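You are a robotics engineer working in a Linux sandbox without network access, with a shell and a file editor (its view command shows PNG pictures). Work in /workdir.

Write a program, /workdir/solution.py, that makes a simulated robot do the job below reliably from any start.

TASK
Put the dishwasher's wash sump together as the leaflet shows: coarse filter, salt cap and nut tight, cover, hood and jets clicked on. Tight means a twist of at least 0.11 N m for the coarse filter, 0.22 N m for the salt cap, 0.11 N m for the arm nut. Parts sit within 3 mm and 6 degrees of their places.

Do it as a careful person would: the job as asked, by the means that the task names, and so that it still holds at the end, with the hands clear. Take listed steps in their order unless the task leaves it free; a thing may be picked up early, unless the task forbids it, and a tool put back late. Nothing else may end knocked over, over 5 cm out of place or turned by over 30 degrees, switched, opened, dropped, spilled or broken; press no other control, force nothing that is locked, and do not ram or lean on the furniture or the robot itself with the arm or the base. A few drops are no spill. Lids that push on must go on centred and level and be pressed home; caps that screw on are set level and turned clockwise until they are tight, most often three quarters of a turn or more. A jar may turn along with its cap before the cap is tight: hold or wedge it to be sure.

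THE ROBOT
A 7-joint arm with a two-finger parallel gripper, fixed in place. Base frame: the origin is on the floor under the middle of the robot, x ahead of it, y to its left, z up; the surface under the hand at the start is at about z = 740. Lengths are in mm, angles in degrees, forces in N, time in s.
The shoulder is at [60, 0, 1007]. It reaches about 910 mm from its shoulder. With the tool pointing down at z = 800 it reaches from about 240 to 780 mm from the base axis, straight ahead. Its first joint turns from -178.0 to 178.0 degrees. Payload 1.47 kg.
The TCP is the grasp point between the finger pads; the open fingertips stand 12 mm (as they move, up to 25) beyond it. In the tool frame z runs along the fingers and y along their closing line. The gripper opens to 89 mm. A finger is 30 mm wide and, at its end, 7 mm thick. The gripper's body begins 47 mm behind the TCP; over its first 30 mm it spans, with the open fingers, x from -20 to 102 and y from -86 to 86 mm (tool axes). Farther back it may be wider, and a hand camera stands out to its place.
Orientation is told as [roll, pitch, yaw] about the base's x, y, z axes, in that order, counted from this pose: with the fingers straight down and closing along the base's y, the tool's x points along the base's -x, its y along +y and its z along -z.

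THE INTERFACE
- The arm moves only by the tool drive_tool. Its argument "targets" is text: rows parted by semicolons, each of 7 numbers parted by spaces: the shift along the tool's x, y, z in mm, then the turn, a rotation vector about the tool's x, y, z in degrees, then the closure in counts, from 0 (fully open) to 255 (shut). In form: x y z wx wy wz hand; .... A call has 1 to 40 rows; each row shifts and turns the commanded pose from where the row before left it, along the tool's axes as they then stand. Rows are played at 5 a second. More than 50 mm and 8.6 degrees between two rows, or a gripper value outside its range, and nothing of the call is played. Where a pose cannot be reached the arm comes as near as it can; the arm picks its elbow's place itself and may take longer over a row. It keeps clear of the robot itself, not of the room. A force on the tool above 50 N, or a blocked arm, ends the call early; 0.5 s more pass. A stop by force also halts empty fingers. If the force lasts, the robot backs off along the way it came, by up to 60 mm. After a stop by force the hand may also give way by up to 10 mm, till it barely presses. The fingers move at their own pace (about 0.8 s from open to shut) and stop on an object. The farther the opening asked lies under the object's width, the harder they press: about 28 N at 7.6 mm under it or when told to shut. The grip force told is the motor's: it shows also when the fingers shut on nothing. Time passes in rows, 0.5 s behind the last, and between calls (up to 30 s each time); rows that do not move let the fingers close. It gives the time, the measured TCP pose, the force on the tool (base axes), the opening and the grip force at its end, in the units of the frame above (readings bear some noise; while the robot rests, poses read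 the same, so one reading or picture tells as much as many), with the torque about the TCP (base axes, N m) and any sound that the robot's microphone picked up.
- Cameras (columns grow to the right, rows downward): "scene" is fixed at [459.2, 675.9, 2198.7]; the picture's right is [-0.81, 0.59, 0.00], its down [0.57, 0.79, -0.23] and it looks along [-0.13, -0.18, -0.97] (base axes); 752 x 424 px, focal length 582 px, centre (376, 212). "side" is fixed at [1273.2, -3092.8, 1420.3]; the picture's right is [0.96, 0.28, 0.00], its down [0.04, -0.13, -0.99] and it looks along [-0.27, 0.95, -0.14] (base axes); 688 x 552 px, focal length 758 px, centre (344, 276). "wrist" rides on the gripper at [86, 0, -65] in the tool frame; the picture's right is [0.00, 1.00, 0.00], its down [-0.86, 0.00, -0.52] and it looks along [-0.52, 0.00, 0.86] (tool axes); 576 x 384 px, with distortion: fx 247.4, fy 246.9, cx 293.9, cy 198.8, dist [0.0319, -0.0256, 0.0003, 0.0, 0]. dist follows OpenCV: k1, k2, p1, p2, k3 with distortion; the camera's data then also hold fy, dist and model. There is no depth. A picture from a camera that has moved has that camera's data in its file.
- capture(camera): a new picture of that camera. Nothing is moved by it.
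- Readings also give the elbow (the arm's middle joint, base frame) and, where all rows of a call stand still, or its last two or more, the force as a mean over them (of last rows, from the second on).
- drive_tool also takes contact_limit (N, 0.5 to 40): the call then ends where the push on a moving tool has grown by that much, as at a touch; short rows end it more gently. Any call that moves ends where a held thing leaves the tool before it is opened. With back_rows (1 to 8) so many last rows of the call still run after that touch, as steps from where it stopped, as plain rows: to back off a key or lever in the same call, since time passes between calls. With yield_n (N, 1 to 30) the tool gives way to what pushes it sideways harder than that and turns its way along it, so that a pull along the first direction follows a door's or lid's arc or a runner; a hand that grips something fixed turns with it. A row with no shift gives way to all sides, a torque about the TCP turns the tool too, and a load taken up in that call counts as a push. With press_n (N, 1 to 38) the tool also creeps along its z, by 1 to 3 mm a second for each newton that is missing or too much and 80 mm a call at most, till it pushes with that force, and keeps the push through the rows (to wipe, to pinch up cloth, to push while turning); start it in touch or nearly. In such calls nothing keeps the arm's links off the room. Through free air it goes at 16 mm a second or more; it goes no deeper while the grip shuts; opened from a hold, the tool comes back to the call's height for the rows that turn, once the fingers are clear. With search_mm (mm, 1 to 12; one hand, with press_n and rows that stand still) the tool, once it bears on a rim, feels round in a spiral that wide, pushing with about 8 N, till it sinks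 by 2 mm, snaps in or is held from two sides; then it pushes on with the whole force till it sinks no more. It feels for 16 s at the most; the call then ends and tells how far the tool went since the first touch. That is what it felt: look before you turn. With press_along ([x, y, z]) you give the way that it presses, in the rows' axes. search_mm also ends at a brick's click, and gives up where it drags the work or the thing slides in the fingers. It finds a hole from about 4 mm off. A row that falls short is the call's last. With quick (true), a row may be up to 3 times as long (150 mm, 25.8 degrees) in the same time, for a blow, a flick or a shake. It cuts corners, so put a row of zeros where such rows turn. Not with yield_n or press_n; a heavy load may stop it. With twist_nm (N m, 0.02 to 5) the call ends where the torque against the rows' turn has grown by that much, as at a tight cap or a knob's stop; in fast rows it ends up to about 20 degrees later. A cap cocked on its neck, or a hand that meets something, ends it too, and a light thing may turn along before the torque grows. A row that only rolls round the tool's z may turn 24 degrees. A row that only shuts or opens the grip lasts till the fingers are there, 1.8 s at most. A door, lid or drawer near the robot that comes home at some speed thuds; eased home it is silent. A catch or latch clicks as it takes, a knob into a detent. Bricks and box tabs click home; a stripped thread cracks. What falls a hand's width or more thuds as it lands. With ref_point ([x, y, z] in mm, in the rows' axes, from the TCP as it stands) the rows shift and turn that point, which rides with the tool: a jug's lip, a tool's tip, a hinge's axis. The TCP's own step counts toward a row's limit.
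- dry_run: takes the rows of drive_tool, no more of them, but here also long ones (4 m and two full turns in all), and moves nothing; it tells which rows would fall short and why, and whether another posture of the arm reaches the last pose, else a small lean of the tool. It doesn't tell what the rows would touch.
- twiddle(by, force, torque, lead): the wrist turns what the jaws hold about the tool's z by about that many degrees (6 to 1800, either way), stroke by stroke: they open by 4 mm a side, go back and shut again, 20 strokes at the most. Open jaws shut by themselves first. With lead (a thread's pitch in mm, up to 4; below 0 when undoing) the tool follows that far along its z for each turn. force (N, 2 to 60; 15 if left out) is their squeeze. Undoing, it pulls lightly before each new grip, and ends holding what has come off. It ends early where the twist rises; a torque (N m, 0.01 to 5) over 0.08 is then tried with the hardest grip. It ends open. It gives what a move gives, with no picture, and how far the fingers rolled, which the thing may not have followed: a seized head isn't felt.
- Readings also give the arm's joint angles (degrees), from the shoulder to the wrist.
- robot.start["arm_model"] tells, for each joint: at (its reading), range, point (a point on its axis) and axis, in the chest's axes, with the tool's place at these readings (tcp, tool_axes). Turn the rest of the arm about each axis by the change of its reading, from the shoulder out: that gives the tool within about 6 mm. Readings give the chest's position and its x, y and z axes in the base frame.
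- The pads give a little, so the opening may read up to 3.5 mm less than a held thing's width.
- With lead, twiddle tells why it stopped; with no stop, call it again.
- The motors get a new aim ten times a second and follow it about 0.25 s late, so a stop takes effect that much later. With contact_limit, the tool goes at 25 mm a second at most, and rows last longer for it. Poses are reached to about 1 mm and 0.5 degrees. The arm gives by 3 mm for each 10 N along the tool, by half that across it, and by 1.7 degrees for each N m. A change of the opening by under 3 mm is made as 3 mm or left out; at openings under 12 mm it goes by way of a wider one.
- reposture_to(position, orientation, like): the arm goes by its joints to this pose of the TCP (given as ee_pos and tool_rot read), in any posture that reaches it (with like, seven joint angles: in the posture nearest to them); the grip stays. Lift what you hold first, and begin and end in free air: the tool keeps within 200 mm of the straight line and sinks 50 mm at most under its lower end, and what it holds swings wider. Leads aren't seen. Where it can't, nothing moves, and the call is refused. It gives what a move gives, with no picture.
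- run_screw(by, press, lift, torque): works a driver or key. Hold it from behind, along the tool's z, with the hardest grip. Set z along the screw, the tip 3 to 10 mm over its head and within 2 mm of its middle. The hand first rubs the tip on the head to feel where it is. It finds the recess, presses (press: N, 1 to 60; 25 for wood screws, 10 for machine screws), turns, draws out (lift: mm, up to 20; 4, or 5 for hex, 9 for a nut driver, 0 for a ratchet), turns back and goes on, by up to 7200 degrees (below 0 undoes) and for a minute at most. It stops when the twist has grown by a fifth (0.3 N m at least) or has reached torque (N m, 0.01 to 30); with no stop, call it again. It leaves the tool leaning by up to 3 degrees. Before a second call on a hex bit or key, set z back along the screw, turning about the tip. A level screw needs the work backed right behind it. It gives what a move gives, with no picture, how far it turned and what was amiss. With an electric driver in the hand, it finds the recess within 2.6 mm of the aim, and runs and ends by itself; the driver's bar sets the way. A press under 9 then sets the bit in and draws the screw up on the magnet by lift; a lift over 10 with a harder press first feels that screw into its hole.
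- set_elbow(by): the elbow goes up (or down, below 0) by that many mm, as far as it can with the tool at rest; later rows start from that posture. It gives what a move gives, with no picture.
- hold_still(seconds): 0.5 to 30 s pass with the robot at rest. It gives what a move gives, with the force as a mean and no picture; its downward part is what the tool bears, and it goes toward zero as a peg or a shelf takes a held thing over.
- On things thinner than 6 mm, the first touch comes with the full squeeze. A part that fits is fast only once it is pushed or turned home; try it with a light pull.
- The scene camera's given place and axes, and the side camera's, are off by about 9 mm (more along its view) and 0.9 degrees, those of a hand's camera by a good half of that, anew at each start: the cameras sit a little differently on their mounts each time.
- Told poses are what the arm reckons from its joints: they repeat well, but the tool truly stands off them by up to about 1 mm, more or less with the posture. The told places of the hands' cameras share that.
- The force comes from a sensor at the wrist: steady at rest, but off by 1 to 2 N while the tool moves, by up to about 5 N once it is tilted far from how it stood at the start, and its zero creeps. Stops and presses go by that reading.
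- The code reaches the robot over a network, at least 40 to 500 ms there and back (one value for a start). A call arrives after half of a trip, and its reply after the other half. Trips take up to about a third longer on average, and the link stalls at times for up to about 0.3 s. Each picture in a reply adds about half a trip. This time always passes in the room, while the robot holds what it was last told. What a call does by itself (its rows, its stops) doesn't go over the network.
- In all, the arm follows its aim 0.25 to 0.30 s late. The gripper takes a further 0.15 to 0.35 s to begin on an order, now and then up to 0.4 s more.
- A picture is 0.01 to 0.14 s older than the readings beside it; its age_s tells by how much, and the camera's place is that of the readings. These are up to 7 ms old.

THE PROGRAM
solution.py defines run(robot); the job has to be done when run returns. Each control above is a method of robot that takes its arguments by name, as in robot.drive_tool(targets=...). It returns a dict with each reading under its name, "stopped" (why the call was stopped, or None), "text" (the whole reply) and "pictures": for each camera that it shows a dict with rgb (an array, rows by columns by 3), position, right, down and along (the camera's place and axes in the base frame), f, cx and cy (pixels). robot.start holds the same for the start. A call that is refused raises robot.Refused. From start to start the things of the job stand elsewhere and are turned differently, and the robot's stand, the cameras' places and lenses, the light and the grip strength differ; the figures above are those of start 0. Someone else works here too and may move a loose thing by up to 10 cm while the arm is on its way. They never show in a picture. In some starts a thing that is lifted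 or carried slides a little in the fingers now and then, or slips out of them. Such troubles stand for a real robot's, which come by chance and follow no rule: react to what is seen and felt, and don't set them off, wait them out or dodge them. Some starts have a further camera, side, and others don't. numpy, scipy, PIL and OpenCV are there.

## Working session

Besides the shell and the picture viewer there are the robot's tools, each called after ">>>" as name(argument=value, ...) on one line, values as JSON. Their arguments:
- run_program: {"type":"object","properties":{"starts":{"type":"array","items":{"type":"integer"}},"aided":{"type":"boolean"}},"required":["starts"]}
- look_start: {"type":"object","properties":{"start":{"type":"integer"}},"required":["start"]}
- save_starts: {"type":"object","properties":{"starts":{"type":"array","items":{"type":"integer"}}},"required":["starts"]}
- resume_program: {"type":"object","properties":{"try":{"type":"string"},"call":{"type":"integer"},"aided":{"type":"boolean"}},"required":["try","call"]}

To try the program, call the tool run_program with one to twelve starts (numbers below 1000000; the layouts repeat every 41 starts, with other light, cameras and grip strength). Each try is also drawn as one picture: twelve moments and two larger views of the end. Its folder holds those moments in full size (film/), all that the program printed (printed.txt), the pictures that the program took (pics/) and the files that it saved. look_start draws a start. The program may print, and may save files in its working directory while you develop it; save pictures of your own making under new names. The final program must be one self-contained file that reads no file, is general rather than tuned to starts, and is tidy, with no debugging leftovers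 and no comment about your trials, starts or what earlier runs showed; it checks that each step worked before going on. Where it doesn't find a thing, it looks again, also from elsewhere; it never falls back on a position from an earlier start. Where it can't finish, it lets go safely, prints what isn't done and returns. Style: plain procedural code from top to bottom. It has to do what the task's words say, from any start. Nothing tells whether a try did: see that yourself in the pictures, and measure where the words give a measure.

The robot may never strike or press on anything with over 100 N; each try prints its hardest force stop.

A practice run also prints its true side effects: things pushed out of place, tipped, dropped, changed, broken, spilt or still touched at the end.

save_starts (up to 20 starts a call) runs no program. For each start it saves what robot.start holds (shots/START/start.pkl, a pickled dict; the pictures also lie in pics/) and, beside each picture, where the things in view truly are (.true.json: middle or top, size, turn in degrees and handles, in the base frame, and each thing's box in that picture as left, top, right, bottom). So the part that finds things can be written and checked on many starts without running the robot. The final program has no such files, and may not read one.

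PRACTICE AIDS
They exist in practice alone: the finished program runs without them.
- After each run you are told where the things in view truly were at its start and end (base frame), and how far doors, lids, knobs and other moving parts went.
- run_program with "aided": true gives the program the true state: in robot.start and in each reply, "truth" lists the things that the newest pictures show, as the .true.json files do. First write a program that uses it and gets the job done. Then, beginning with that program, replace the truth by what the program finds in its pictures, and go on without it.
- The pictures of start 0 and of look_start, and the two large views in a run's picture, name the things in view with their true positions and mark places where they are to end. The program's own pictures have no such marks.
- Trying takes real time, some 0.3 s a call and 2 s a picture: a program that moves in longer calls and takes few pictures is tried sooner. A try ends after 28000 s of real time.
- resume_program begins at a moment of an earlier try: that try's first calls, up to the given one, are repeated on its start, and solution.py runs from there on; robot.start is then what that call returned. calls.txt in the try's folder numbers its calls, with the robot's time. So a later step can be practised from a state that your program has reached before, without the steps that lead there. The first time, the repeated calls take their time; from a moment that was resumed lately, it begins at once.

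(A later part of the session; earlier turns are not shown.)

View /workdir/runs/058_start159/film.png

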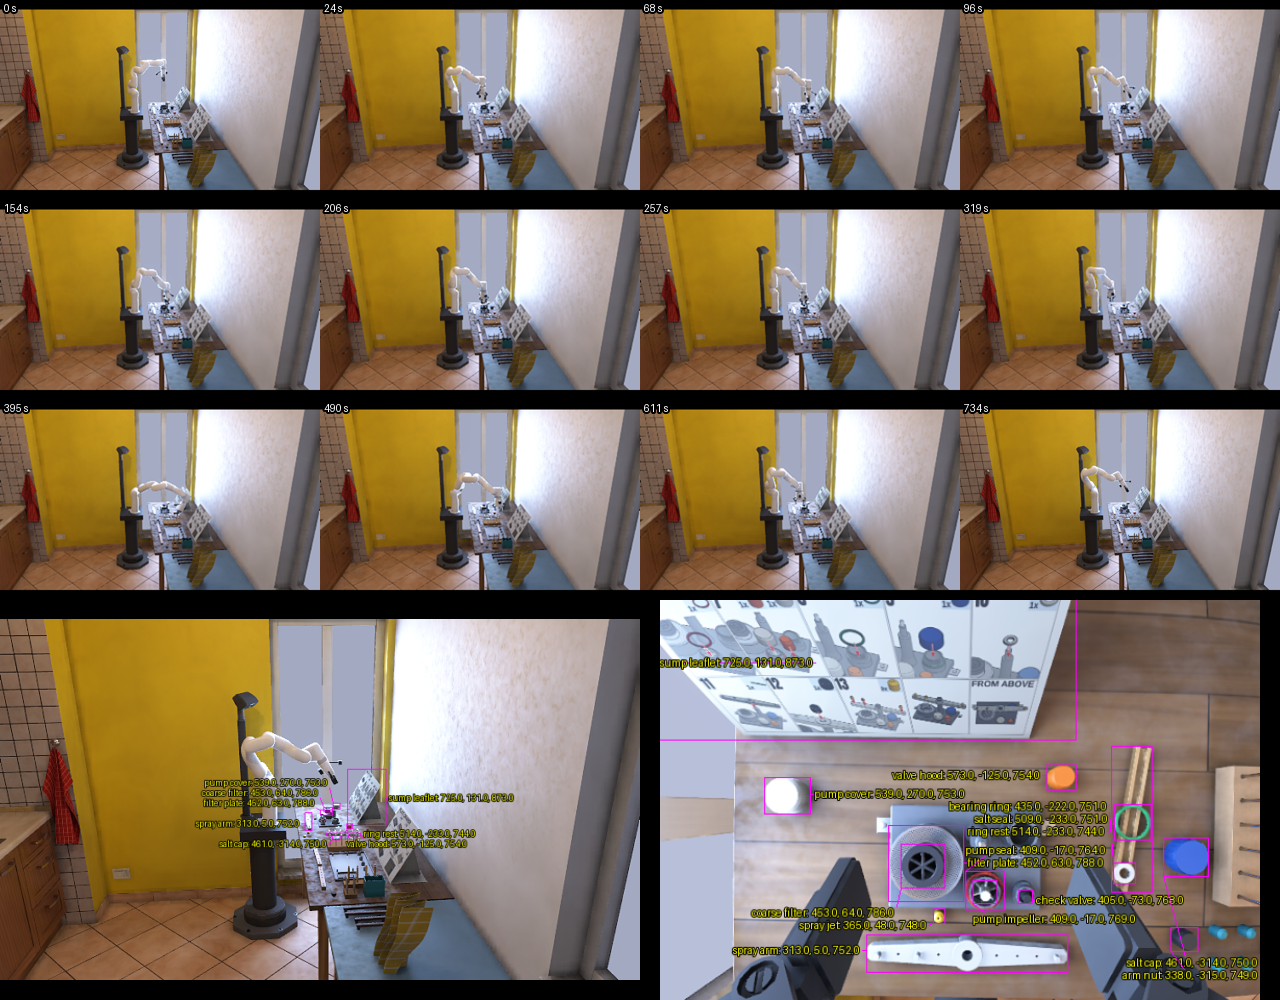

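```bash
cd /workdir; cat src/h_handle.py src/z_run.py
```

```text
# ---------------------------------------------------------------- choosing a grasp

def is_upright(thing):
    return tilt_of(thing) < (55 if thing.kind in SEALS else 7)


def on_rails(thing):
    if thing.kind not in RINGS or not W.rails:
        return False
    return np.linalg.norm(rail_points(W.rails, (-11, 0, 11)) - thing.foot, axis=1).min() < 15


def grasp_position(thing, axes):
    """Where the TCP has to be to grip an upright part with the tool at these axes."""
    width, tips, _ = GRIPS[thing.kind]
    point, slant = thing.foot, axes[2, 0]
    inset = min(8.0, 40 * abs(slant))
    if thing.kind in SEALS:
        normal, inset = thing.axes[:, 2], 13.0
        point = point + (size_of(thing.kind)[0] - 2) * unit(axes[:, 1] - (axes[:, 1] @ normal) * normal) + axes[:, 1]
    height = max(point[2] + tips - 2.5 * on_rails(thing), W.sump[2] + 0.5) + (15 - inset) * abs(slant)
    return np.array([*point[:2], height]) + np.sign(slant) * inset * axes[:, 0] - tip_length(width) * axes[:, 2]


def make_grasp(cost, thing, heading, lean, position, width, play, ready=False):
    """A way to grip a part across that width, with that much play; a ready one lets the part be fitted."""
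    return SimpleNamespace(cost=cost, thing=thing, heading=heading, lean=lean, position=position,
                           width=width, gap=width + play, ready=ready)


def in_tool(thing, position, axes):
    return make_thing(thing.kind, (thing.foot - position) @ axes, axes.T @ thing.axes)


def upright_lean(held):
    """The lean at which a held part is upright."""
    middle_lean = np.mean(LEAN_RANGE)
    return middle_lean + wrap(np.degrees(np.arctan2(held.axes[0, 2], -held.axes[2, 2])) - middle_lean)


def tilt_at(held, lean):
    return np.degrees(np.arccos(np.clip(tool_axes(0, lean)[2] @ held.axes[:, 2], -1, 1)))


def righting_angle(kind):
    """A part that is let go at a smaller tilt falls back on its foot."""
    return min(32.0, 0.75 * np.degrees(np.arctan2(2 * PROFILES[kind][1][0], size_of(kind)[1])))


def standing_leans(held, tilt_before):
    """Leans at which to put a held part down, as (cost, lean): upright or else on its side, with little to fall."""
    on_side, choices = NO_HEADWAY if tilt_before < 125 else 12, []
    for lean in set(np.clip(upright_lean(held) + np.arange(-224, 225, 7.0), *LEAN_RANGE)):
        axes, tilt = tool_axes(0, lean), tilt_at(held, lean)
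        fall = max(0.0, hand_depth(axes, GRIPS[held.kind][0]) - part_depth(held, axes))
        cost = tilt / 4 if tilt < righting_angle(held.kind) else on_side + abs(tilt - 90) / 3
        choices.append((cost + fall + abs(lean) / 100, lean))
    return sorted(choices)


def upright_grasps(thing, easy):
    """Ways to grip a part that stands upright."""
    headings, leans, play = bearing(thing.foot) + np.arange(-150, 151, 10.0), (0, 10, -10, 20, -20, 30, 38, 45), 11
    swing, weight = wrap(heading_and_lean(W.axes)[0] - bearing(W.position)), 1 / 120
    if thing.kind == "spray arm":
        headings = azimuth(thing.axes[:, 0]) + np.array([0, 180])
    if thing.kind in SEALS:
        leans, play, swing, weight = (SEAL_LEAN, -SEAL_LEAN, 20, -20, 50), 8.5, SEALS[thing.kind], 1 / 25
    grasps = []
    for lean, heading in product(leans[:1] if easy else leans, headings):
        cost = weight * abs(wrap(heading - bearing(thing.foot)) - swing) + abs(lean - leans[0]) / 20
        if lean != leans[0]:
            cost += 20 if thing.kind in SEALS else 6
        grasps.append(make_grasp(cost, thing, heading, lean, grasp_position(thing, tool_axes(heading, lean)),
                                 GRIPS[thing.kind][0], play, ready=lean == leans[0] and tilt_of(thing) < 2))
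    return grasps


def righting_grasps(thing):
    """Ways to grip a part that has tipped over, such that a change of the lean stands it up or helps to."""
    width, _, height = GRIPS[thing.kind]
    if thing.kind == "impeller":
        width = 2 * size_of(thing.kind)[0]
    headings = azimuth(thing.axes[:, 0 if thing.kind == "spray arm" else 2]) + np.array([0, 180])
    turns, weight = (0, -12, 12), 0.3
    if not (25 < tilt_of(thing) < 155 or thing.kind == "spray arm"):
        turns, weight = np.arange(-75, 91, 15), 0.2 * np.sin(np.radians(tilt_of(thing)))
    own, point, grasps = points_of(thing), thing.foot + height * thing.axes[:, 2], []
    for lean, heading, side, depth in product(np.linspace(*LEAN_RANGE, 15), headings, (-11, -6, 0, 6, 11), (3, 6, 10)):
        axes, offset = tool_axes(heading, lean), np.array([side, 0, tip_length(width) - depth])
        position = point - axes @ offset
        if (position[2] - hand_depth(axes, width) > W.sump[2] + 1
                and all(clearance(own, position + rise * UP, axes, [width + play]) > 0
                        for rise, play in ((0, 5), (0, 13), (10, 13), (20, 13)))):
            cost = standing_leans(in_tool(thing, position, axes), tilt_of(thing))[0][0]
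            cost += abs(side) / 6 + (10 - depth) / 3
            grasps += [make_grasp(cost + weight * abs(turn), thing, heading + turn, lean,
                                  point - tool_axes(heading + turn, lean) @ offset, width, 15) for turn in turns]
    return grasps


def other_grasps(thing):
    """Ways to grip a part across any of its widths, only to take it to where there is more room."""
    own, grasps = points_of(thing), []
    for heading, lean in product(bearing(thing.foot) + np.arange(-150, 151, 15.0), (0, -20, 20, 40, 55)):
        axes = tool_axes(heading, lean)
        x, y, z = (own @ axes).T
        for depth, side in product((9, 14, 20, 26, 32), (0, -9, 9)):
            between = z < z.min() + depth
            width, centre = np.ptp(y[between]), (y[between].min() + y[between].max()) / 2
            touched = between & (abs(y - centre) > width / 2 - 1.5)
            position = axes @ [x[touched].mean() + side, centre, z.min() + depth - tip_length(width)]
            if (width < min(70, np.ptp(y[z < z.min() + depth - 3]) + 2)
                    and position[2] - hand_depth(axes, width) > W.sump[2] + 1):
                cost = NO_HEADWAY + abs(lean) / 20 + abs(side) / 6 + width / 4 + 0.3 * abs(np.ptp(z) - depth)
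                grasps.append(make_grasp(cost, thing, heading, lean, position, width, 10))
    return grasps


def plan_grasp(thing, extra=(), easy=False):
    """The best way to grip a part, or None where there is no room.

    An easy grasp is straight from above, or stands a tipped part up."""
    points = np.concatenate([obstacles(but=thing), *extra])
    points = points[np.linalg.norm(points[:, :2] - thing.foot[:2], axis=1) < 400]
    grasps = [] if easy or (thing.kind in SEALS and is_upright(thing)) else other_grasps(thing)
    if is_upright(thing):
        grasps += upright_grasps(thing, easy)
    elif thing.kind not in SEALS:
        grasps += righting_grasps(thing) + (righting_grasps(flipped(thing)) if thing.kind in REVERSIBLE else [])
    best_value, best = -np.inf, None
    for grasp in sorted(grasps, key=lambda grasp: grasp.cost):
        if 13 - grasp.cost < best_value or (easy and grasp.cost > NO_HEADWAY):
            break
        room = pose_margin(points, grasp.position, tool_axes(grasp.heading, grasp.lean), (grasp.width, grasp.gap))
        failures = sum(np.linalg.norm(grasp.position - place) < 15 and abs(wrap(grasp.heading - way)) < 35
                       for place, way in W.blocked)
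        value = min(room, 9) + 2 * min(room, 2) - grasp.cost - 8 * failures
        if room > (-2.6 if on_rails(thing) else 0.5) and value > best_value:
            best_value, best = value, grasp
    return best


# ---------------------------------------------------------------- picking up and setting down

def locate(thing):
    """Look at an upright part from where the hand is, and set its place right; False if it is not there."""
    view = add_tints(look(), W.table)
    shifts = level_shifts(18, 0.75)
    thing.foot = thing.foot + shifts[edge_score(thing, [view], shifts).argmax()]
    if thing.kind == "spray arm":
        turn_arm(thing, [view], np.arange(-9, 9.1, 1.0))
    else:
        refine(thing, [view], np.eye(3)[:2])
    note("sight", thing.kind, round(thing.score, 2), miss(thing))
    return thing.score > 0.3


def lower(height, limit=3.0, step=1.5):
    """Go gently till the TCP is at that height or something is touched; True at a touch."""
    position, axes = W.position, W.axes
    stopped = move([*position[:2], height], step=step, contact_limit=limit)
    if stopped and "blocked" in stopped:
        raise Mishap("the arm was stopped: " + stopped)
    if stopped:
        W.position, W.axes = np.array([*position[:2], W.position[2]]), axes
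    return bool(stopped)


def pick_up(loose):
    """Grip a loose part where it lies, and lift it off; True if it can be fitted from that grip."""
    if abs(W.reading["joint angles"][2]) > 35:
        withdraw()
    grasp = plan_grasp(loose)
    if grasp is None:
        W.loose = [other for other in W.loose if other is not loose]
        raise Mishap("there is no room to grip the " + loose.kind)
    thing, heading, lean, position = grasp.thing, grasp.heading, grasp.lean, grasp.position
    kind, upright = thing.kind, is_upright(thing)
    depth = hand_depth(tool_axes(heading, lean), grasp.width)
    touch = points_of(thing)[:, 2].max() + depth
    note("pick", kind, in_sump(thing.foot).round(), "tilt %.0f" % tilt_of(thing), "heading", round(wrap(heading - W.sump[3])), "lean", round(lean), "cost %.0f width %.0f" % (grasp.cost, grasp.width))
    hover = max(position[2] + 25, touch + 10, W.sump[2] + CARRY_HEIGHT + 3 + depth)
    W.blocked.append((position, heading))
    travel([*position[:2], hover], heading, lean, grasp.gap)
    if upright:
        offset = position - thing.foot
        if not locate(thing):
            W.loose = [other for other in W.loose if other is not loose]
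            raise Mishap("the %s is not where it was" % kind)
        if kind == "spray arm":
            heading += wrap(2 * (azimuth(thing.axes[:, 0]) - heading)) / 2
        position = thing.foot + offset
    move([*position[:2], hover], heading, lean)
    correct_pose(0.9)
    W.loose = [other for other in W.loose if other is not loose]
    to_touch = kind in RINGS and upright and not on_rails(thing)    # too flat to leave a gap under the fingers
    if not lower(touch + 4, 4, 5):
        lower(position[2] - 4.5 * to_touch, 4, 2.5)
    note("down at", round(W.position[2] - position[2], 1), force())
    if W.position[2] > position[2] + (4.2 if kind in RINGS or not upright else 3.2):
        raise Mishap("the fingers met something at the " + kind)
    W.grip_width = set_opening(0)
    least, most = (grasp.width, grasp.width) if grasp.ready else (4, grasp.gap - 5)
    if not least - 2.5 < W.grip_width < most + 2.5:
        note("width", W.grip_width)
        set_opening(max(grasp.gap, W.grip_width + 6))
        raise Mishap("the fingers missed the " + kind)
    W.held, W.picked_tilt = squared_up(in_tool(thing, measured_pose()[0], W.axes)), tilt_of(thing)
    if lower(W.position[2] + 8, 12, 4):
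        let_go(20)
        raise Mishap("the %s does not come free" % kind)
    W.blocked.pop()
    return grasp.ready


def squared_up(held):
    """A gripped part as the pads leave it: centred between them and square to them."""
    axis = held.axes[:, 2]
    endwise = abs(axis[1]) > 0.75
    if held.kind != "spray arm":
        held = pointed(held, axis * ([0, 1, 0] if endwise else [1, 0, 1]))
    if not endwise:
        held.foot[1] = 2 - size_of(held.kind)[0] if held.kind in SEALS else 0
    return held


def check_grip():
    """Look at the held part, and note where it has slid to in the fingers; returns the view."""
    view = add_tints(look(), W.table)
    expected = carried(view.tcp, view.tool)
    x, y, z = view.tool.T
    if expected.kind in SEALS:
        pitches = [swung(expected, turned(pitch, y)) for pitch in (0, -8, 8)]
        seen = best_match(pitches, [view], grid_of((x, 10, 0.75), (z, 10, 0.75)))
        moved = refine(seen, [view], [x, z], np.eye(3)[:2]).score > 0.4
    else:
        shifts = grid_of((x, 7, 0.5), (z, 7, 0.5))
        scores = edge_score(expected, [view], shifts) - 0.035 * np.linalg.norm(shifts, axis=1)
        seen = make_thing(expected.kind, expected.foot + shifts[scores.argmax()], expected.axes)
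        seen.score = edge_score(seen, [view])[0]
        moved = seen.score > edge_score(expected, [view])[0] + 0.15
    note("in hand", "%.2f -> %.2f" % (edge_score(expected, [view])[0], seen.score), moved, ((seen.foot - expected.foot) @ view.tool).round(1), "tilt %.0f" % tilt_of(seen), W.reading["width"], miss(expected), miss(seen))
    if moved:
        W.held = in_tool(seen, view.tcp, view.tool)
    return view


def let_go(rise, gap=None):
    """Open the fingers a little and draw them up off the part."""
    thing, W.held = carried(), None
    set_opening(gap or W.grip_width + 8)
    go(path_from(W.position, *heading_and_lean(W.axes), W.position + rise * UP, *heading_and_lean(W.axes), 12))
    return thing


def tcp_for(foot, axes):
    """Where the TCP has to be for the held part's foot to be there."""
    return foot - axes @ W.held.foot


def free_spot(lean, extra):
    """A pose that puts the held part on the table where it is easy to take again, or None."""
    kind, heading, tilt = W.held.kind, heading_and_lean(W.axes)[0], tilt_at(W.held, lean)
    stands = tilt < righting_angle(kind)
    points = np.concatenate([obstacles(), *extra])
    tree = cKDTree(points[:, :2])
    spots = on_sump(*np.mgrid[-160:200:15, -330:300:15].reshape(2, -1))
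    room = tree.query(spots[:, :2])[0] - size_of(kind)[0]
    value = np.minimum(room, 50) - np.linalg.norm(spots - W.position, axis=1) / 25
    if tilt > 5:
        u, v, _ = in_sump(spots).T
        value += np.minimum(np.minimum(u + 213, 346 - v), 130) / 2
    for place, _ in W.blocked:
        value -= 40 * (np.linalg.norm(spots[:, :2] - place[:2], axis=1) < 50)
    value[(reach(spots.T) < 280) | (reach(spots.T) > 660) | (room < 12)] = -np.inf
    trials = 0
    for spot in spots[np.argsort(-value)[:min(80, np.isfinite(value).sum())]]:
        for new_heading in sorted(bearing(spot) + np.arange(-150, 151, 15.0), key=lambda h: abs(wrap(h - heading))):
            axes = tool_axes(new_heading, lean)
            position = spot - (axes @ middle(W.held)) * [1, 1, 0] + depth_under_tcp(axes) * UP
            lying = carried(position, axes)
            outside = points_of(lying)
            if (pose_margin(points, position, axes, [W.grip_width + 11]) > 8
                    and joint_angles(position, axes)[0][0] < NEAR_MAST
                    and tree.query(outside[:, :2])[0].min() > 10 and in_sump(outside)[:, 0].min() > -205):
                trials += not stands
                left = make_thing(kind, spot, turned(new_heading)) if stands else lying
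                if trials > 40 or plan_grasp(left, extra, easy=True):
                    return position, new_heading
                if stands:
                    break
    return None


def set_aside(extra=(), firm=True):
    """Put the held part on a free spot of the table, as nearly upright as the grip allows; returns it as it lies."""
    kind = W.held.kind
    for _, lean in standing_leans(W.held, W.picked_tilt)[:8]:
        spot = free_spot(lean, extra)
        if spot:
            break
    else:
        raise Mishap("there is no free spot for the " + kind)
    position, heading = spot
    sure = firm and W.picked_tilt < 7 and tilt_at(W.held, lean) < 5 and kind not in SEALS
    note("set aside", kind, in_sump(position).round(), "heading", round(wrap(heading - W.sump[3])), "lean %.0f of %.0f" % (lean, upright_lean(W.held)))
    W.blocked.append((position, heading))
    travel(position + CARRY_HEIGHT * UP, heading, lean)
    if not lower(position[2] + 12, 3, 5):
        lower(position[2] - 6)
    thing = let_go(size_of(kind)[1] + 10, W.grip_width + 11)
    if sure or kind == "spray arm":
        thing = make_thing(kind, [*thing.foot[:2], W.sump[2]], turned(azimuth(thing.axes[:, 0])))
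    else:
        thing = inspect(kind, np.array([*middle(thing)[:2], W.sump[2] + size_of(kind)[1] / 2]))
    if thing is None:
        W.tumbled.add(kind)
        raise Mishap("the %s did not stay where it was put" % kind)
    W.blocked.pop()
    W.loose.append(thing)
    return thing


def take(thing):
    """Pick a part up, by way of the table till it is upright in a straight grip."""
    for _ in range(6):
        if pick_up(thing):
            return
        thing = set_aside()
    raise Mishap("the %s does not stand up" % thing.kind)


def fetch(kind):
    """Take a part of this kind into the hand; one that lies tipped over goes first, before it gets in the way."""
    if not any(thing.kind == kind for thing in W.loose):
        look_again(kind)
    take(max((thing for thing in W.loose if thing.kind == kind), key=tilt_of))


# ---------------------------------------------------------------- the job

def get_clear():
    """After a mishap: take up the pose that the arm truly has, and rise off the work."""
    W.position, W.axes = measured_pose()
    drive(6 * [(W.position, W.axes)])
    if W.position[2] < W.sump[2] + 170:
        lower(W.position[2] + 30, 15, 5)


def recover(kind):
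    """Get the hand free and learn where the parts are."""
    get_clear()
    if W.held:
        set_aside(firm=False)
    else:
        withdraw()
        look_again(kind)


def carry_out(fit, kind, *details):
    """Do one step of the leaflet, with further tries after mishaps."""
    W.tag = kind
    for attempt in range(TRIES):
        try:
            if attempt:
                recover(kind)
            W.fitted.append(fit(kind, *details))
            return
        except (Mishap, W.robot.Refused) as mishap:
            note("LOST", mishap)
            if isinstance(mishap, NotFound) or attempt == TRIES - 1:
                raise
            print("Trying again: %s." % mishap)


def finish():
    """Put down what is still in the hand, and leave the hand clear of the work."""
    for attempt in range(3):
        try:
            if attempt:
                get_clear()
            if W.held and attempt == 2:
                lower(W.sump[2] + depth_under_tcp(W.axes), 3, 4)
                let_go(40)
            elif W.held:
                set_aside(firm=False)
            withdraw()
            return
        except (Mishap, W.robot.Refused):
            continue


def run(robot):
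    vars(W).update(robot=robot, reading=robot.start, closure=0, mount=np.zeros(6), sump=None, held=None, heard="",
                   loose=[], fitted=[], tumbled=set(), blocked=[], rails=None, leaflet=LEAFLET_UNSEEN)
    W.position, W.axes = measured_pose()
    try:
        measure_sump(find_sump())
        take_stock()
        for step in STEPS:
            carry_out(*step)
        print("The sump is put together.")
    except (Mishap, robot.Refused) as failure:
        print("Stopped: %s. Not fitted: %s." % (failure, ", ".join(step[1] for step in STEPS[len(W.fitted):])))
    if W.sump is not None:
        finish()
```

```bash
cd /workdir; cat src/i_steps.py
```

```text
# ---------------------------------------------------------------- fitting the parts

def hover_over(foot, heading, rim):
    """Carry the held part to just over its place, clear of a rim at that height; returns the view from there."""
    lean = np.clip(upright_lean(W.held), SEAL_LEAN - 12, SEAL_LEAN + 12) if W.held.kind in SEALS else 0.0
    travel(tcp_for(np.array([*foot[:2], W.sump[2] + rim + 14]), tool_axes(heading, lean)), heading, lean)
    return check_grip()


def foot_height():
    return in_sump(carried().foot)[2]


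def line_up(foot, entry):
    """Bring the held part to just over the height where it enters its place, and centre it there."""
    goal = tcp_for(np.array([*foot[:2], W.sump[2] + entry + 3]), W.axes)
    move([*goal[:2], W.position[2]])
    lower(goal[2], 3, 3)
    correct_pose(0.35)


def insert(foot, entry, depth):
    """Lower the held part till its foot is at that depth, feeling for the way in if it lands on a rim."""
    line_up(foot, entry)
    lower(W.position[2] - foot_height() + depth - 2.5)
    note("inserted to", round(foot_height(), 1), "of", depth, force())
    if foot_height() > depth + 2:
        drive(3 * [(W.position, W.axes)], press_n=9, search_mm=3)
        note("SEARCH", W.reading["stopped"], W.reading["ee_pos"], force())
        W.position, W.axes = measured_pose()
        lower(W.position[2] - foot_height() + depth - 2.5)
        note("inserted to", round(foot_height(), 1), "of", depth, force())
    if foot_height() > depth + 2:
        raise Mishap("the %s does not go in" % W.held.kind)


def push(lowest, limit):
    """Press down step by step till something snaps; the TCP stays over that height and under that force."""
    start, base = W.position, force()[2]
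    inward = -direction(bearing(start))
    for depth in np.arange(1.5, 27, 1.5):
        drive([(start - depth * UP + 0.2 * depth * inward, W.axes)] * 2)
        say("%.1f:%.0f" % (W.reading["ee_pos"][2] - lowest, force()[2]), end=" ")
        if "snap" in W.heard or force()[2] - base > limit or W.reading["ee_pos"][2] < lowest or W.reading["stopped"]:
            break
    move([*start[:2], W.reading["ee_pos"][2]], step=3)
    return "snap" in W.heard


def press_home(thing):
    """Click a part on with the shut fingertips."""
    top = thing.foot[2] + size_of(thing.kind)[1] + tip_length(0)
    move([*thing.foot[:2], max(top + 14, W.position[2])])
    set_opening(0)
    lower(top - 2)
    snapped = push(top - 2, 33)
    move(W.position + 20 * UP)
    return snapped


def twist():
    return W.reading["torque"][2]


def screw(foot, first, last, pitch, torque):
    """Turn the held part clockwise in strokes between two headings till it takes that torque."""
    kind, total, snug = W.held.kind, 0.0, False
    lowest = foot[2] + GRIPS[kind][1] + tip_length(GRIPS[kind][0])
    height, base = W.position[2], twist()
    for _ in range(30):
        position = W.position
        if snug:
            for turn in np.arange(1.5, min(first - last, 60), 1.5):
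                drive([(position, tool_axes(first - turn))] * 2)
                say("%.2f" % (twist() - base), end=" ")
                if twist() - base > torque:
                    print("The %s is tight: %.2f N m after %d degrees." % (kind, twist() - base, total + turn))
                    return
            snug = False
        else:
            far = height - lowest > pitch * (first - last + 250) / 360
            turns = np.linspace(0, first - last, int((first - last) / (20 if far else 8)) + 2)
            snug = bool(drive([(position - (0.8 + pitch * (40 if far else turn) / 360) * UP, tool_axes(first - turn))
                               for turn in turns], twist_nm=0.6 * torque))
            turn = wrap(first - bearing(foot)) - wrap(heading_and_lean(W.axes)[0] - bearing(foot))
        total += turn
        say("|%d F%.0f,%.0f T%.2f" % (total, np.hypot(*force()[:2]), force()[2], twist() - base), end=" ")
        height = max(lowest, height - pitch * turn / 360)
        held, W.held = W.held, None
        set_opening(GRIPS[kind][0] + 8)
        heading = first - turn
        move([*foot[:2], height], heading, 0)
        back = np.linspace(heading, first, int(turn / 22) + 2)[1:]
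        drive([(W.position, tool_axes(angle)) for angle in (*back, first)])
        base = twist()
        if abs(set_opening(0) - GRIPS[kind][0]) > 3:
            set_opening(GRIPS[kind][0] + 8)
            raise Mishap("the %s came off its thread" % kind)
        W.held = held
    raise Mishap("the %s does not get tight" % kind)


def shows_in_place(thing, views, shown_from):
    """Whether the part shows in its place, rather than higher or not at all."""
    seen = make_thing(thing.kind, thing.foot, thing.axes)
    seen.shown = lambda points: points[:, 2] > shown_from
    shifts = grid_of((np.eye(3)[0], 0.7, 0.7), (np.eye(3)[1], 0.7, 0.7), (UP, 12, 0.5)) + 9 * UP
    scores = edge_score(seen, views, shifts)
    low = shifts[:, 2] < 2.6
    note("SITS", thing.kind, "score %.2f against %.2f" % (scores[low].max(), scores[~low].max()), miss(thing))
    return scores[low].max() > max(0.2, scores[~low].max())


def confirm(thing, shown_from=-1.0):
    """Make sure that a part sits in its place, if need be by looks from other sides."""
    views = [look()]
    if not (shows_in_place(thing, views, shown_from)
            or shows_in_place(thing, views + look_round(middle(thing)), shown_from)):
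        W.tumbled.add(thing.kind)
        raise Mishap("the %s does not sit in its place" % thing.kind)


def seat(kind, boss, height):
    return make_thing(kind, on_sump(*BOSSES[boss][:2], height), turned(W.sump[3] + 90))


def back_off(thing, gap=None):
    """Let go of the fitted part and rise till it is in full view."""
    let_go(size_of(thing.kind)[1] - GRIPS[thing.kind][1] + 22, gap)


def drop_in(kind, boss, height, heading, rim, entry, shown_from):
    """Fit a part that only has to be lowered into its place."""
    thing = seat(kind, boss, height)
    fetch(kind)
    if kind == "spray arm":
        heading = 90 if W.held.axes[0, 0] > 0 else -90
    hover_over(thing.foot, W.sump[3] + heading, rim)
    insert(thing.foot, entry, height)
    back_off(thing)
    if kind == "bearing ring":
        move(W.position + 15 * UP)
    confirm(thing, shown_from)
    return thing


def click_on(kind, boss, height, heading):
    """Fit a part that is pushed on till it snaps."""
    thing = seat(kind, boss, height)
    fetch(kind)
    hover_over(thing.foot, W.sump[3] + heading, 46)
    W.heard = ""
    insert(thing.foot, BOSSES[boss][2], height + 1.5)
    snapped = "snap" in W.heard or push(W.position[2] - 3.5, 27)
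    back_off(thing)
    if not (snapped or press_home(thing)):
        raise Mishap("the %s does not click on" % kind)
    confirm(thing)
    return thing


def screw_on(kind, boss, height, first, last, rim, start, pitch, torque):
    """Fit a part that is set on its thread and turned tight."""
    thing = seat(kind, boss, height)
    fetch(kind)
    hover_over(thing.foot, W.sump[3] + first, rim)
    insert(thing.foot, rim, start)
    screw(thing.foot, W.sump[3] + first, W.sump[3] + last, pitch, torque)
    back_off(thing)
    confirm(thing, 30 if kind == "coarse filter" else -1)
    return thing


def seal_lies(thing):
    """Look whether all of a seal that shows is down on its seat."""
    view = add_tints(look(), W.table)
    _, warmth, green = COLOURS[thing.kind]
    rubber = (view.tints[..., 2] / green > 0.45) & (view.tints[..., 1] * warmth > 0)
    radius = size_of(thing.kind)[0] - 2
    scale = view.focal[0] / np.linalg.norm(camera(view)[1] - thing.foot)
    around, seated = np.zeros((2, *rubber.shape), np.uint8)
    outside = np.concatenate([circle(radius + 14, z, 24)[0] for z in (-8, 28)])
    cv2.fillConvexPoly(around, cv2.convexHull(np.round(project(view, thing.foot + outside)).astype(np.int32)), 1)
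    ring = np.round(project(view, thing.foot + circle(radius, 1.8, 48)[0])).astype(np.int32)
    cv2.polylines(seated, [ring], True, 1, int(9 * scale))
    down, astray = (rubber & (seated > 0)).sum() / scale ** 2, (rubber & (around > seated)).sum() / scale ** 2
    note("SEAL down %.0f astray %.0f" % (down, astray), miss(thing))
    return down > 250 and astray < 0.08 * down


def centre_seal(thing, boss):
    """Bring the held seal down over its boss, till the picture shows it centred with a finger on the rim."""
    rim = BOSSES[boss][2]
    line_up(thing.foot, rim + 6)
    lower(W.position[2] - 14, 3)
    low = W.position[2] + 0.7
    for _ in range(6):
        move([*W.position[:2], low + 5], step=5)
        move([*W.position[:2], low], step=2.5)
        error = (find_rim(boss, check_grip()) - carried().foot) * [1, 1, 0]
        note("seal off by", error.round(2))
        if np.linalg.norm(error) < 0.35:
            return
        move([*W.position[:2], low + 3], step=3)
        move(W.position + 0.8 * error)


def comb(thing, boss):
    """Wipe a seal that hangs on the rim outward with a finger on either side, and push it down."""
    gap = 2 * PROFILES[thing.kind][0][0] + 2
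    rim = W.sump[2] + BOSSES[boss][2] + tip_length(gap - 10)
    set_opening(gap - 10)
    correct_pose(0.4)
    lower(rim + 10, 3, 4)
    lower(rim - 2, 3)
    note("comb at", W.position[2] - rim)
    set_opening(gap)
    lower(thing.foot[2] + 3.6 + tip_length(gap), 6)
    note("comb", W.position[2] - thing.foot[2] - 3.6 - tip_length(gap))
    move([*thing.foot[:2], rim + 30], step=12)


def seal_is_on(thing, boss, helping):
    """Look from two sides whether a seal lies on its seat, helping it down if it does not."""
    for heading in (-65, -120, -45) if boss == "salt" else (-125, 140):
        travel([*thing.foot[:2], W.sump[2] + BOSSES[boss][2] + 54], W.sump[3] + heading, 0, 60)
        if seal_lies(thing):
            return True
        if helping:
            comb(thing, boss)
            if seal_lies(thing):
                return True
    return False


def lay_seal(kind, boss, height):
    """Let a soft seal fall round its boss."""
    thing = seat(kind, boss, height)
    fallen = [other for other in W.loose if other.kind == kind and np.linalg.norm(other.foot[:2] - thing.foot[:2]) < 4]
    if fallen and seal_is_on(thing, boss, True):
        W.loose = [other for other in W.loose if other.kind != kind]
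        return thing
    fetch(kind)
    hover_over(thing.foot, W.sump[3] + SEALS[kind], 46)
    centre_seal(thing, boss)
    let_go(25, 11)
    if not seal_is_on(thing, boss, True):
        raise Mishap("the %s does not lie on its seat" % kind)
    return thing


def nozzles_shown(arm, view):
    """How many of the spray arm's nozzles show as dark dots."""
    centres = arm.foot + np.array(NOZZLES)[:, None] * arm.axes[:, 0] + 16 * arm.axes[:, 2]
    pixels = project(view, centres[:, None] + np.r_[circle(0.7, 0, 4)[0], circle(3.4, 0, 10)[0]])
    tone = sample(view.tone, pixels).mean(2)
    depth = tone[:, 4:].min(1) - tone[:, :4].mean(1)
    return np.clip(depth / 3, 0, 1) @ sample(view.clear, pixels).min(1)


def measure_arm(arm, view):
    """See how far the spray arm has turned on its tower."""
    choices = [make_thing(arm.kind, arm.foot, turned(angle) @ arm.axes) for angle in np.arange(-30, 30.1, 0.5)]
    best = max(choices, key=lambda choice: edge_score(choice, [view])[0] + 0.3 * nozzles_shown(choice, view))
    arm.axes = refine(best, [view], [], [UP]).axes
    note("arm yaw", round(azimuth(arm.axes[:, 0]) - W.sump[3], 1), round(best.score, 2), round(nozzles_shown(best, view), 1), miss(arm))


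def fit_arm(kind, *details):
    """Put the spray arm on, after moving the nut and the jets that it would keep the hand from."""
    blades = [points_of(seat(kind, "tower", 88))]
    for thing in [thing for thing in W.loose if thing.kind in ("arm nut", "spray jet")]:
        if not is_upright(thing) or plan_grasp(thing, blades, easy=True) is None:
            pick_up(thing)
            set_aside(blades)
    arm = drop_in(kind, *details)
    view = look()
    measure_arm(arm, view)
    if peg_evidence(arm, [view]) < 0:
        note("ARM REVERSED")
        arm.axes = arm.axes @ turned(180)
    return arm


def square_arm(arm, peg):
    """Swing the spray arm by the jet in the hand, till it lies along the sump as the leaflet shows."""
    askew = wrap(2 * (azimuth(carried().foot - arm.foot) - W.sump[3] - 90)) / 2
    turns = [turned(angle) for angle in (*np.linspace(0, -askew, int(abs(askew)) + 2), -askew)]
    drive([(arm.foot + turn @ (W.position - arm.foot), turn @ W.axes) for turn in turns], contact_limit=6)
    arm.axes = turned(azimuth(peg * (carried().foot - arm.foot)))
    note("squared", round(askew, 1), round(azimuth(arm.axes[:, 0]) - W.sump[3], 1), force())


def jet_on(arm, peg):
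    return make_thing("spray jet", arm.foot + peg * arm.axes[:, 0] + 16 * UP)


def click_jet(kind, peg):
    """Push a jet on to a peg of the spray arm; one that has not snapped is tried with a light pull."""
    arm = next(thing for thing in W.fitted if thing.kind == "spray arm")
    tip = np.sign(peg) * max(PEGS)      # from over it, the whole blade is in view
    fetch(kind)
    for _ in range(3):
        measure_arm(arm, hover_over(jet_on(arm, tip).foot, azimuth(-peg * arm.axes[:, 0]), 125))
        W.heard = ""
        insert(jet_on(arm, peg).foot, 112, 105)
        if "snap" in W.heard or push(W.position[2] - 12, 20) or lower(W.position[2] + 20, 5):
            square_arm(arm, peg)
            back_off(jet_on(arm, peg))
            return jet_on(arm, peg)
        note("JET AGAIN")
    raise Mishap("a jet does not click on")


STEPS = [
    (drop_in, "fine filter", "bowl", 12, 115, 46, 24, 28),
    (drop_in, "filter plate", "bowl", 39, 115, 58, 44, 4),
    (screw_on, "coarse filter", "bowl", 22, 120, -120, 58, 26.7, 4.8, 0.18),
    (drop_in, "check valve", "valve", 12, -110, 44, 32, 19),
    (drop_in, "impeller", "pump", 12, -120, 44, 34, 21),
    (lay_seal, "pump seal", "pump", 22),
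    (click_on, "valve hood", "valve", 21, -110),
    (click_on, "pump cover", "pump", 26, -125),
    (lay_seal, "salt seal", "salt", 26),
    (screw_on, "salt cap", "salt", 30, -45, -128, 46, 36.8, 3.2, 0.33),
    (drop_in, "bearing ring", "tower", 84, 0, 118, 106, -1),
    (fit_arm, "spray arm", "tower", 88, 90, 118, 106, -1),
    (screw_on, "arm nut", "tower", 107, 130, -130, 118, 113.9, 1.2, 0.18),
    (click_jet, "spray jet", PEGS[0]),
    (click_jet, "spray jet", PEGS[1]),
    (click_jet, "spray jet", PEGS[2]),
]
```

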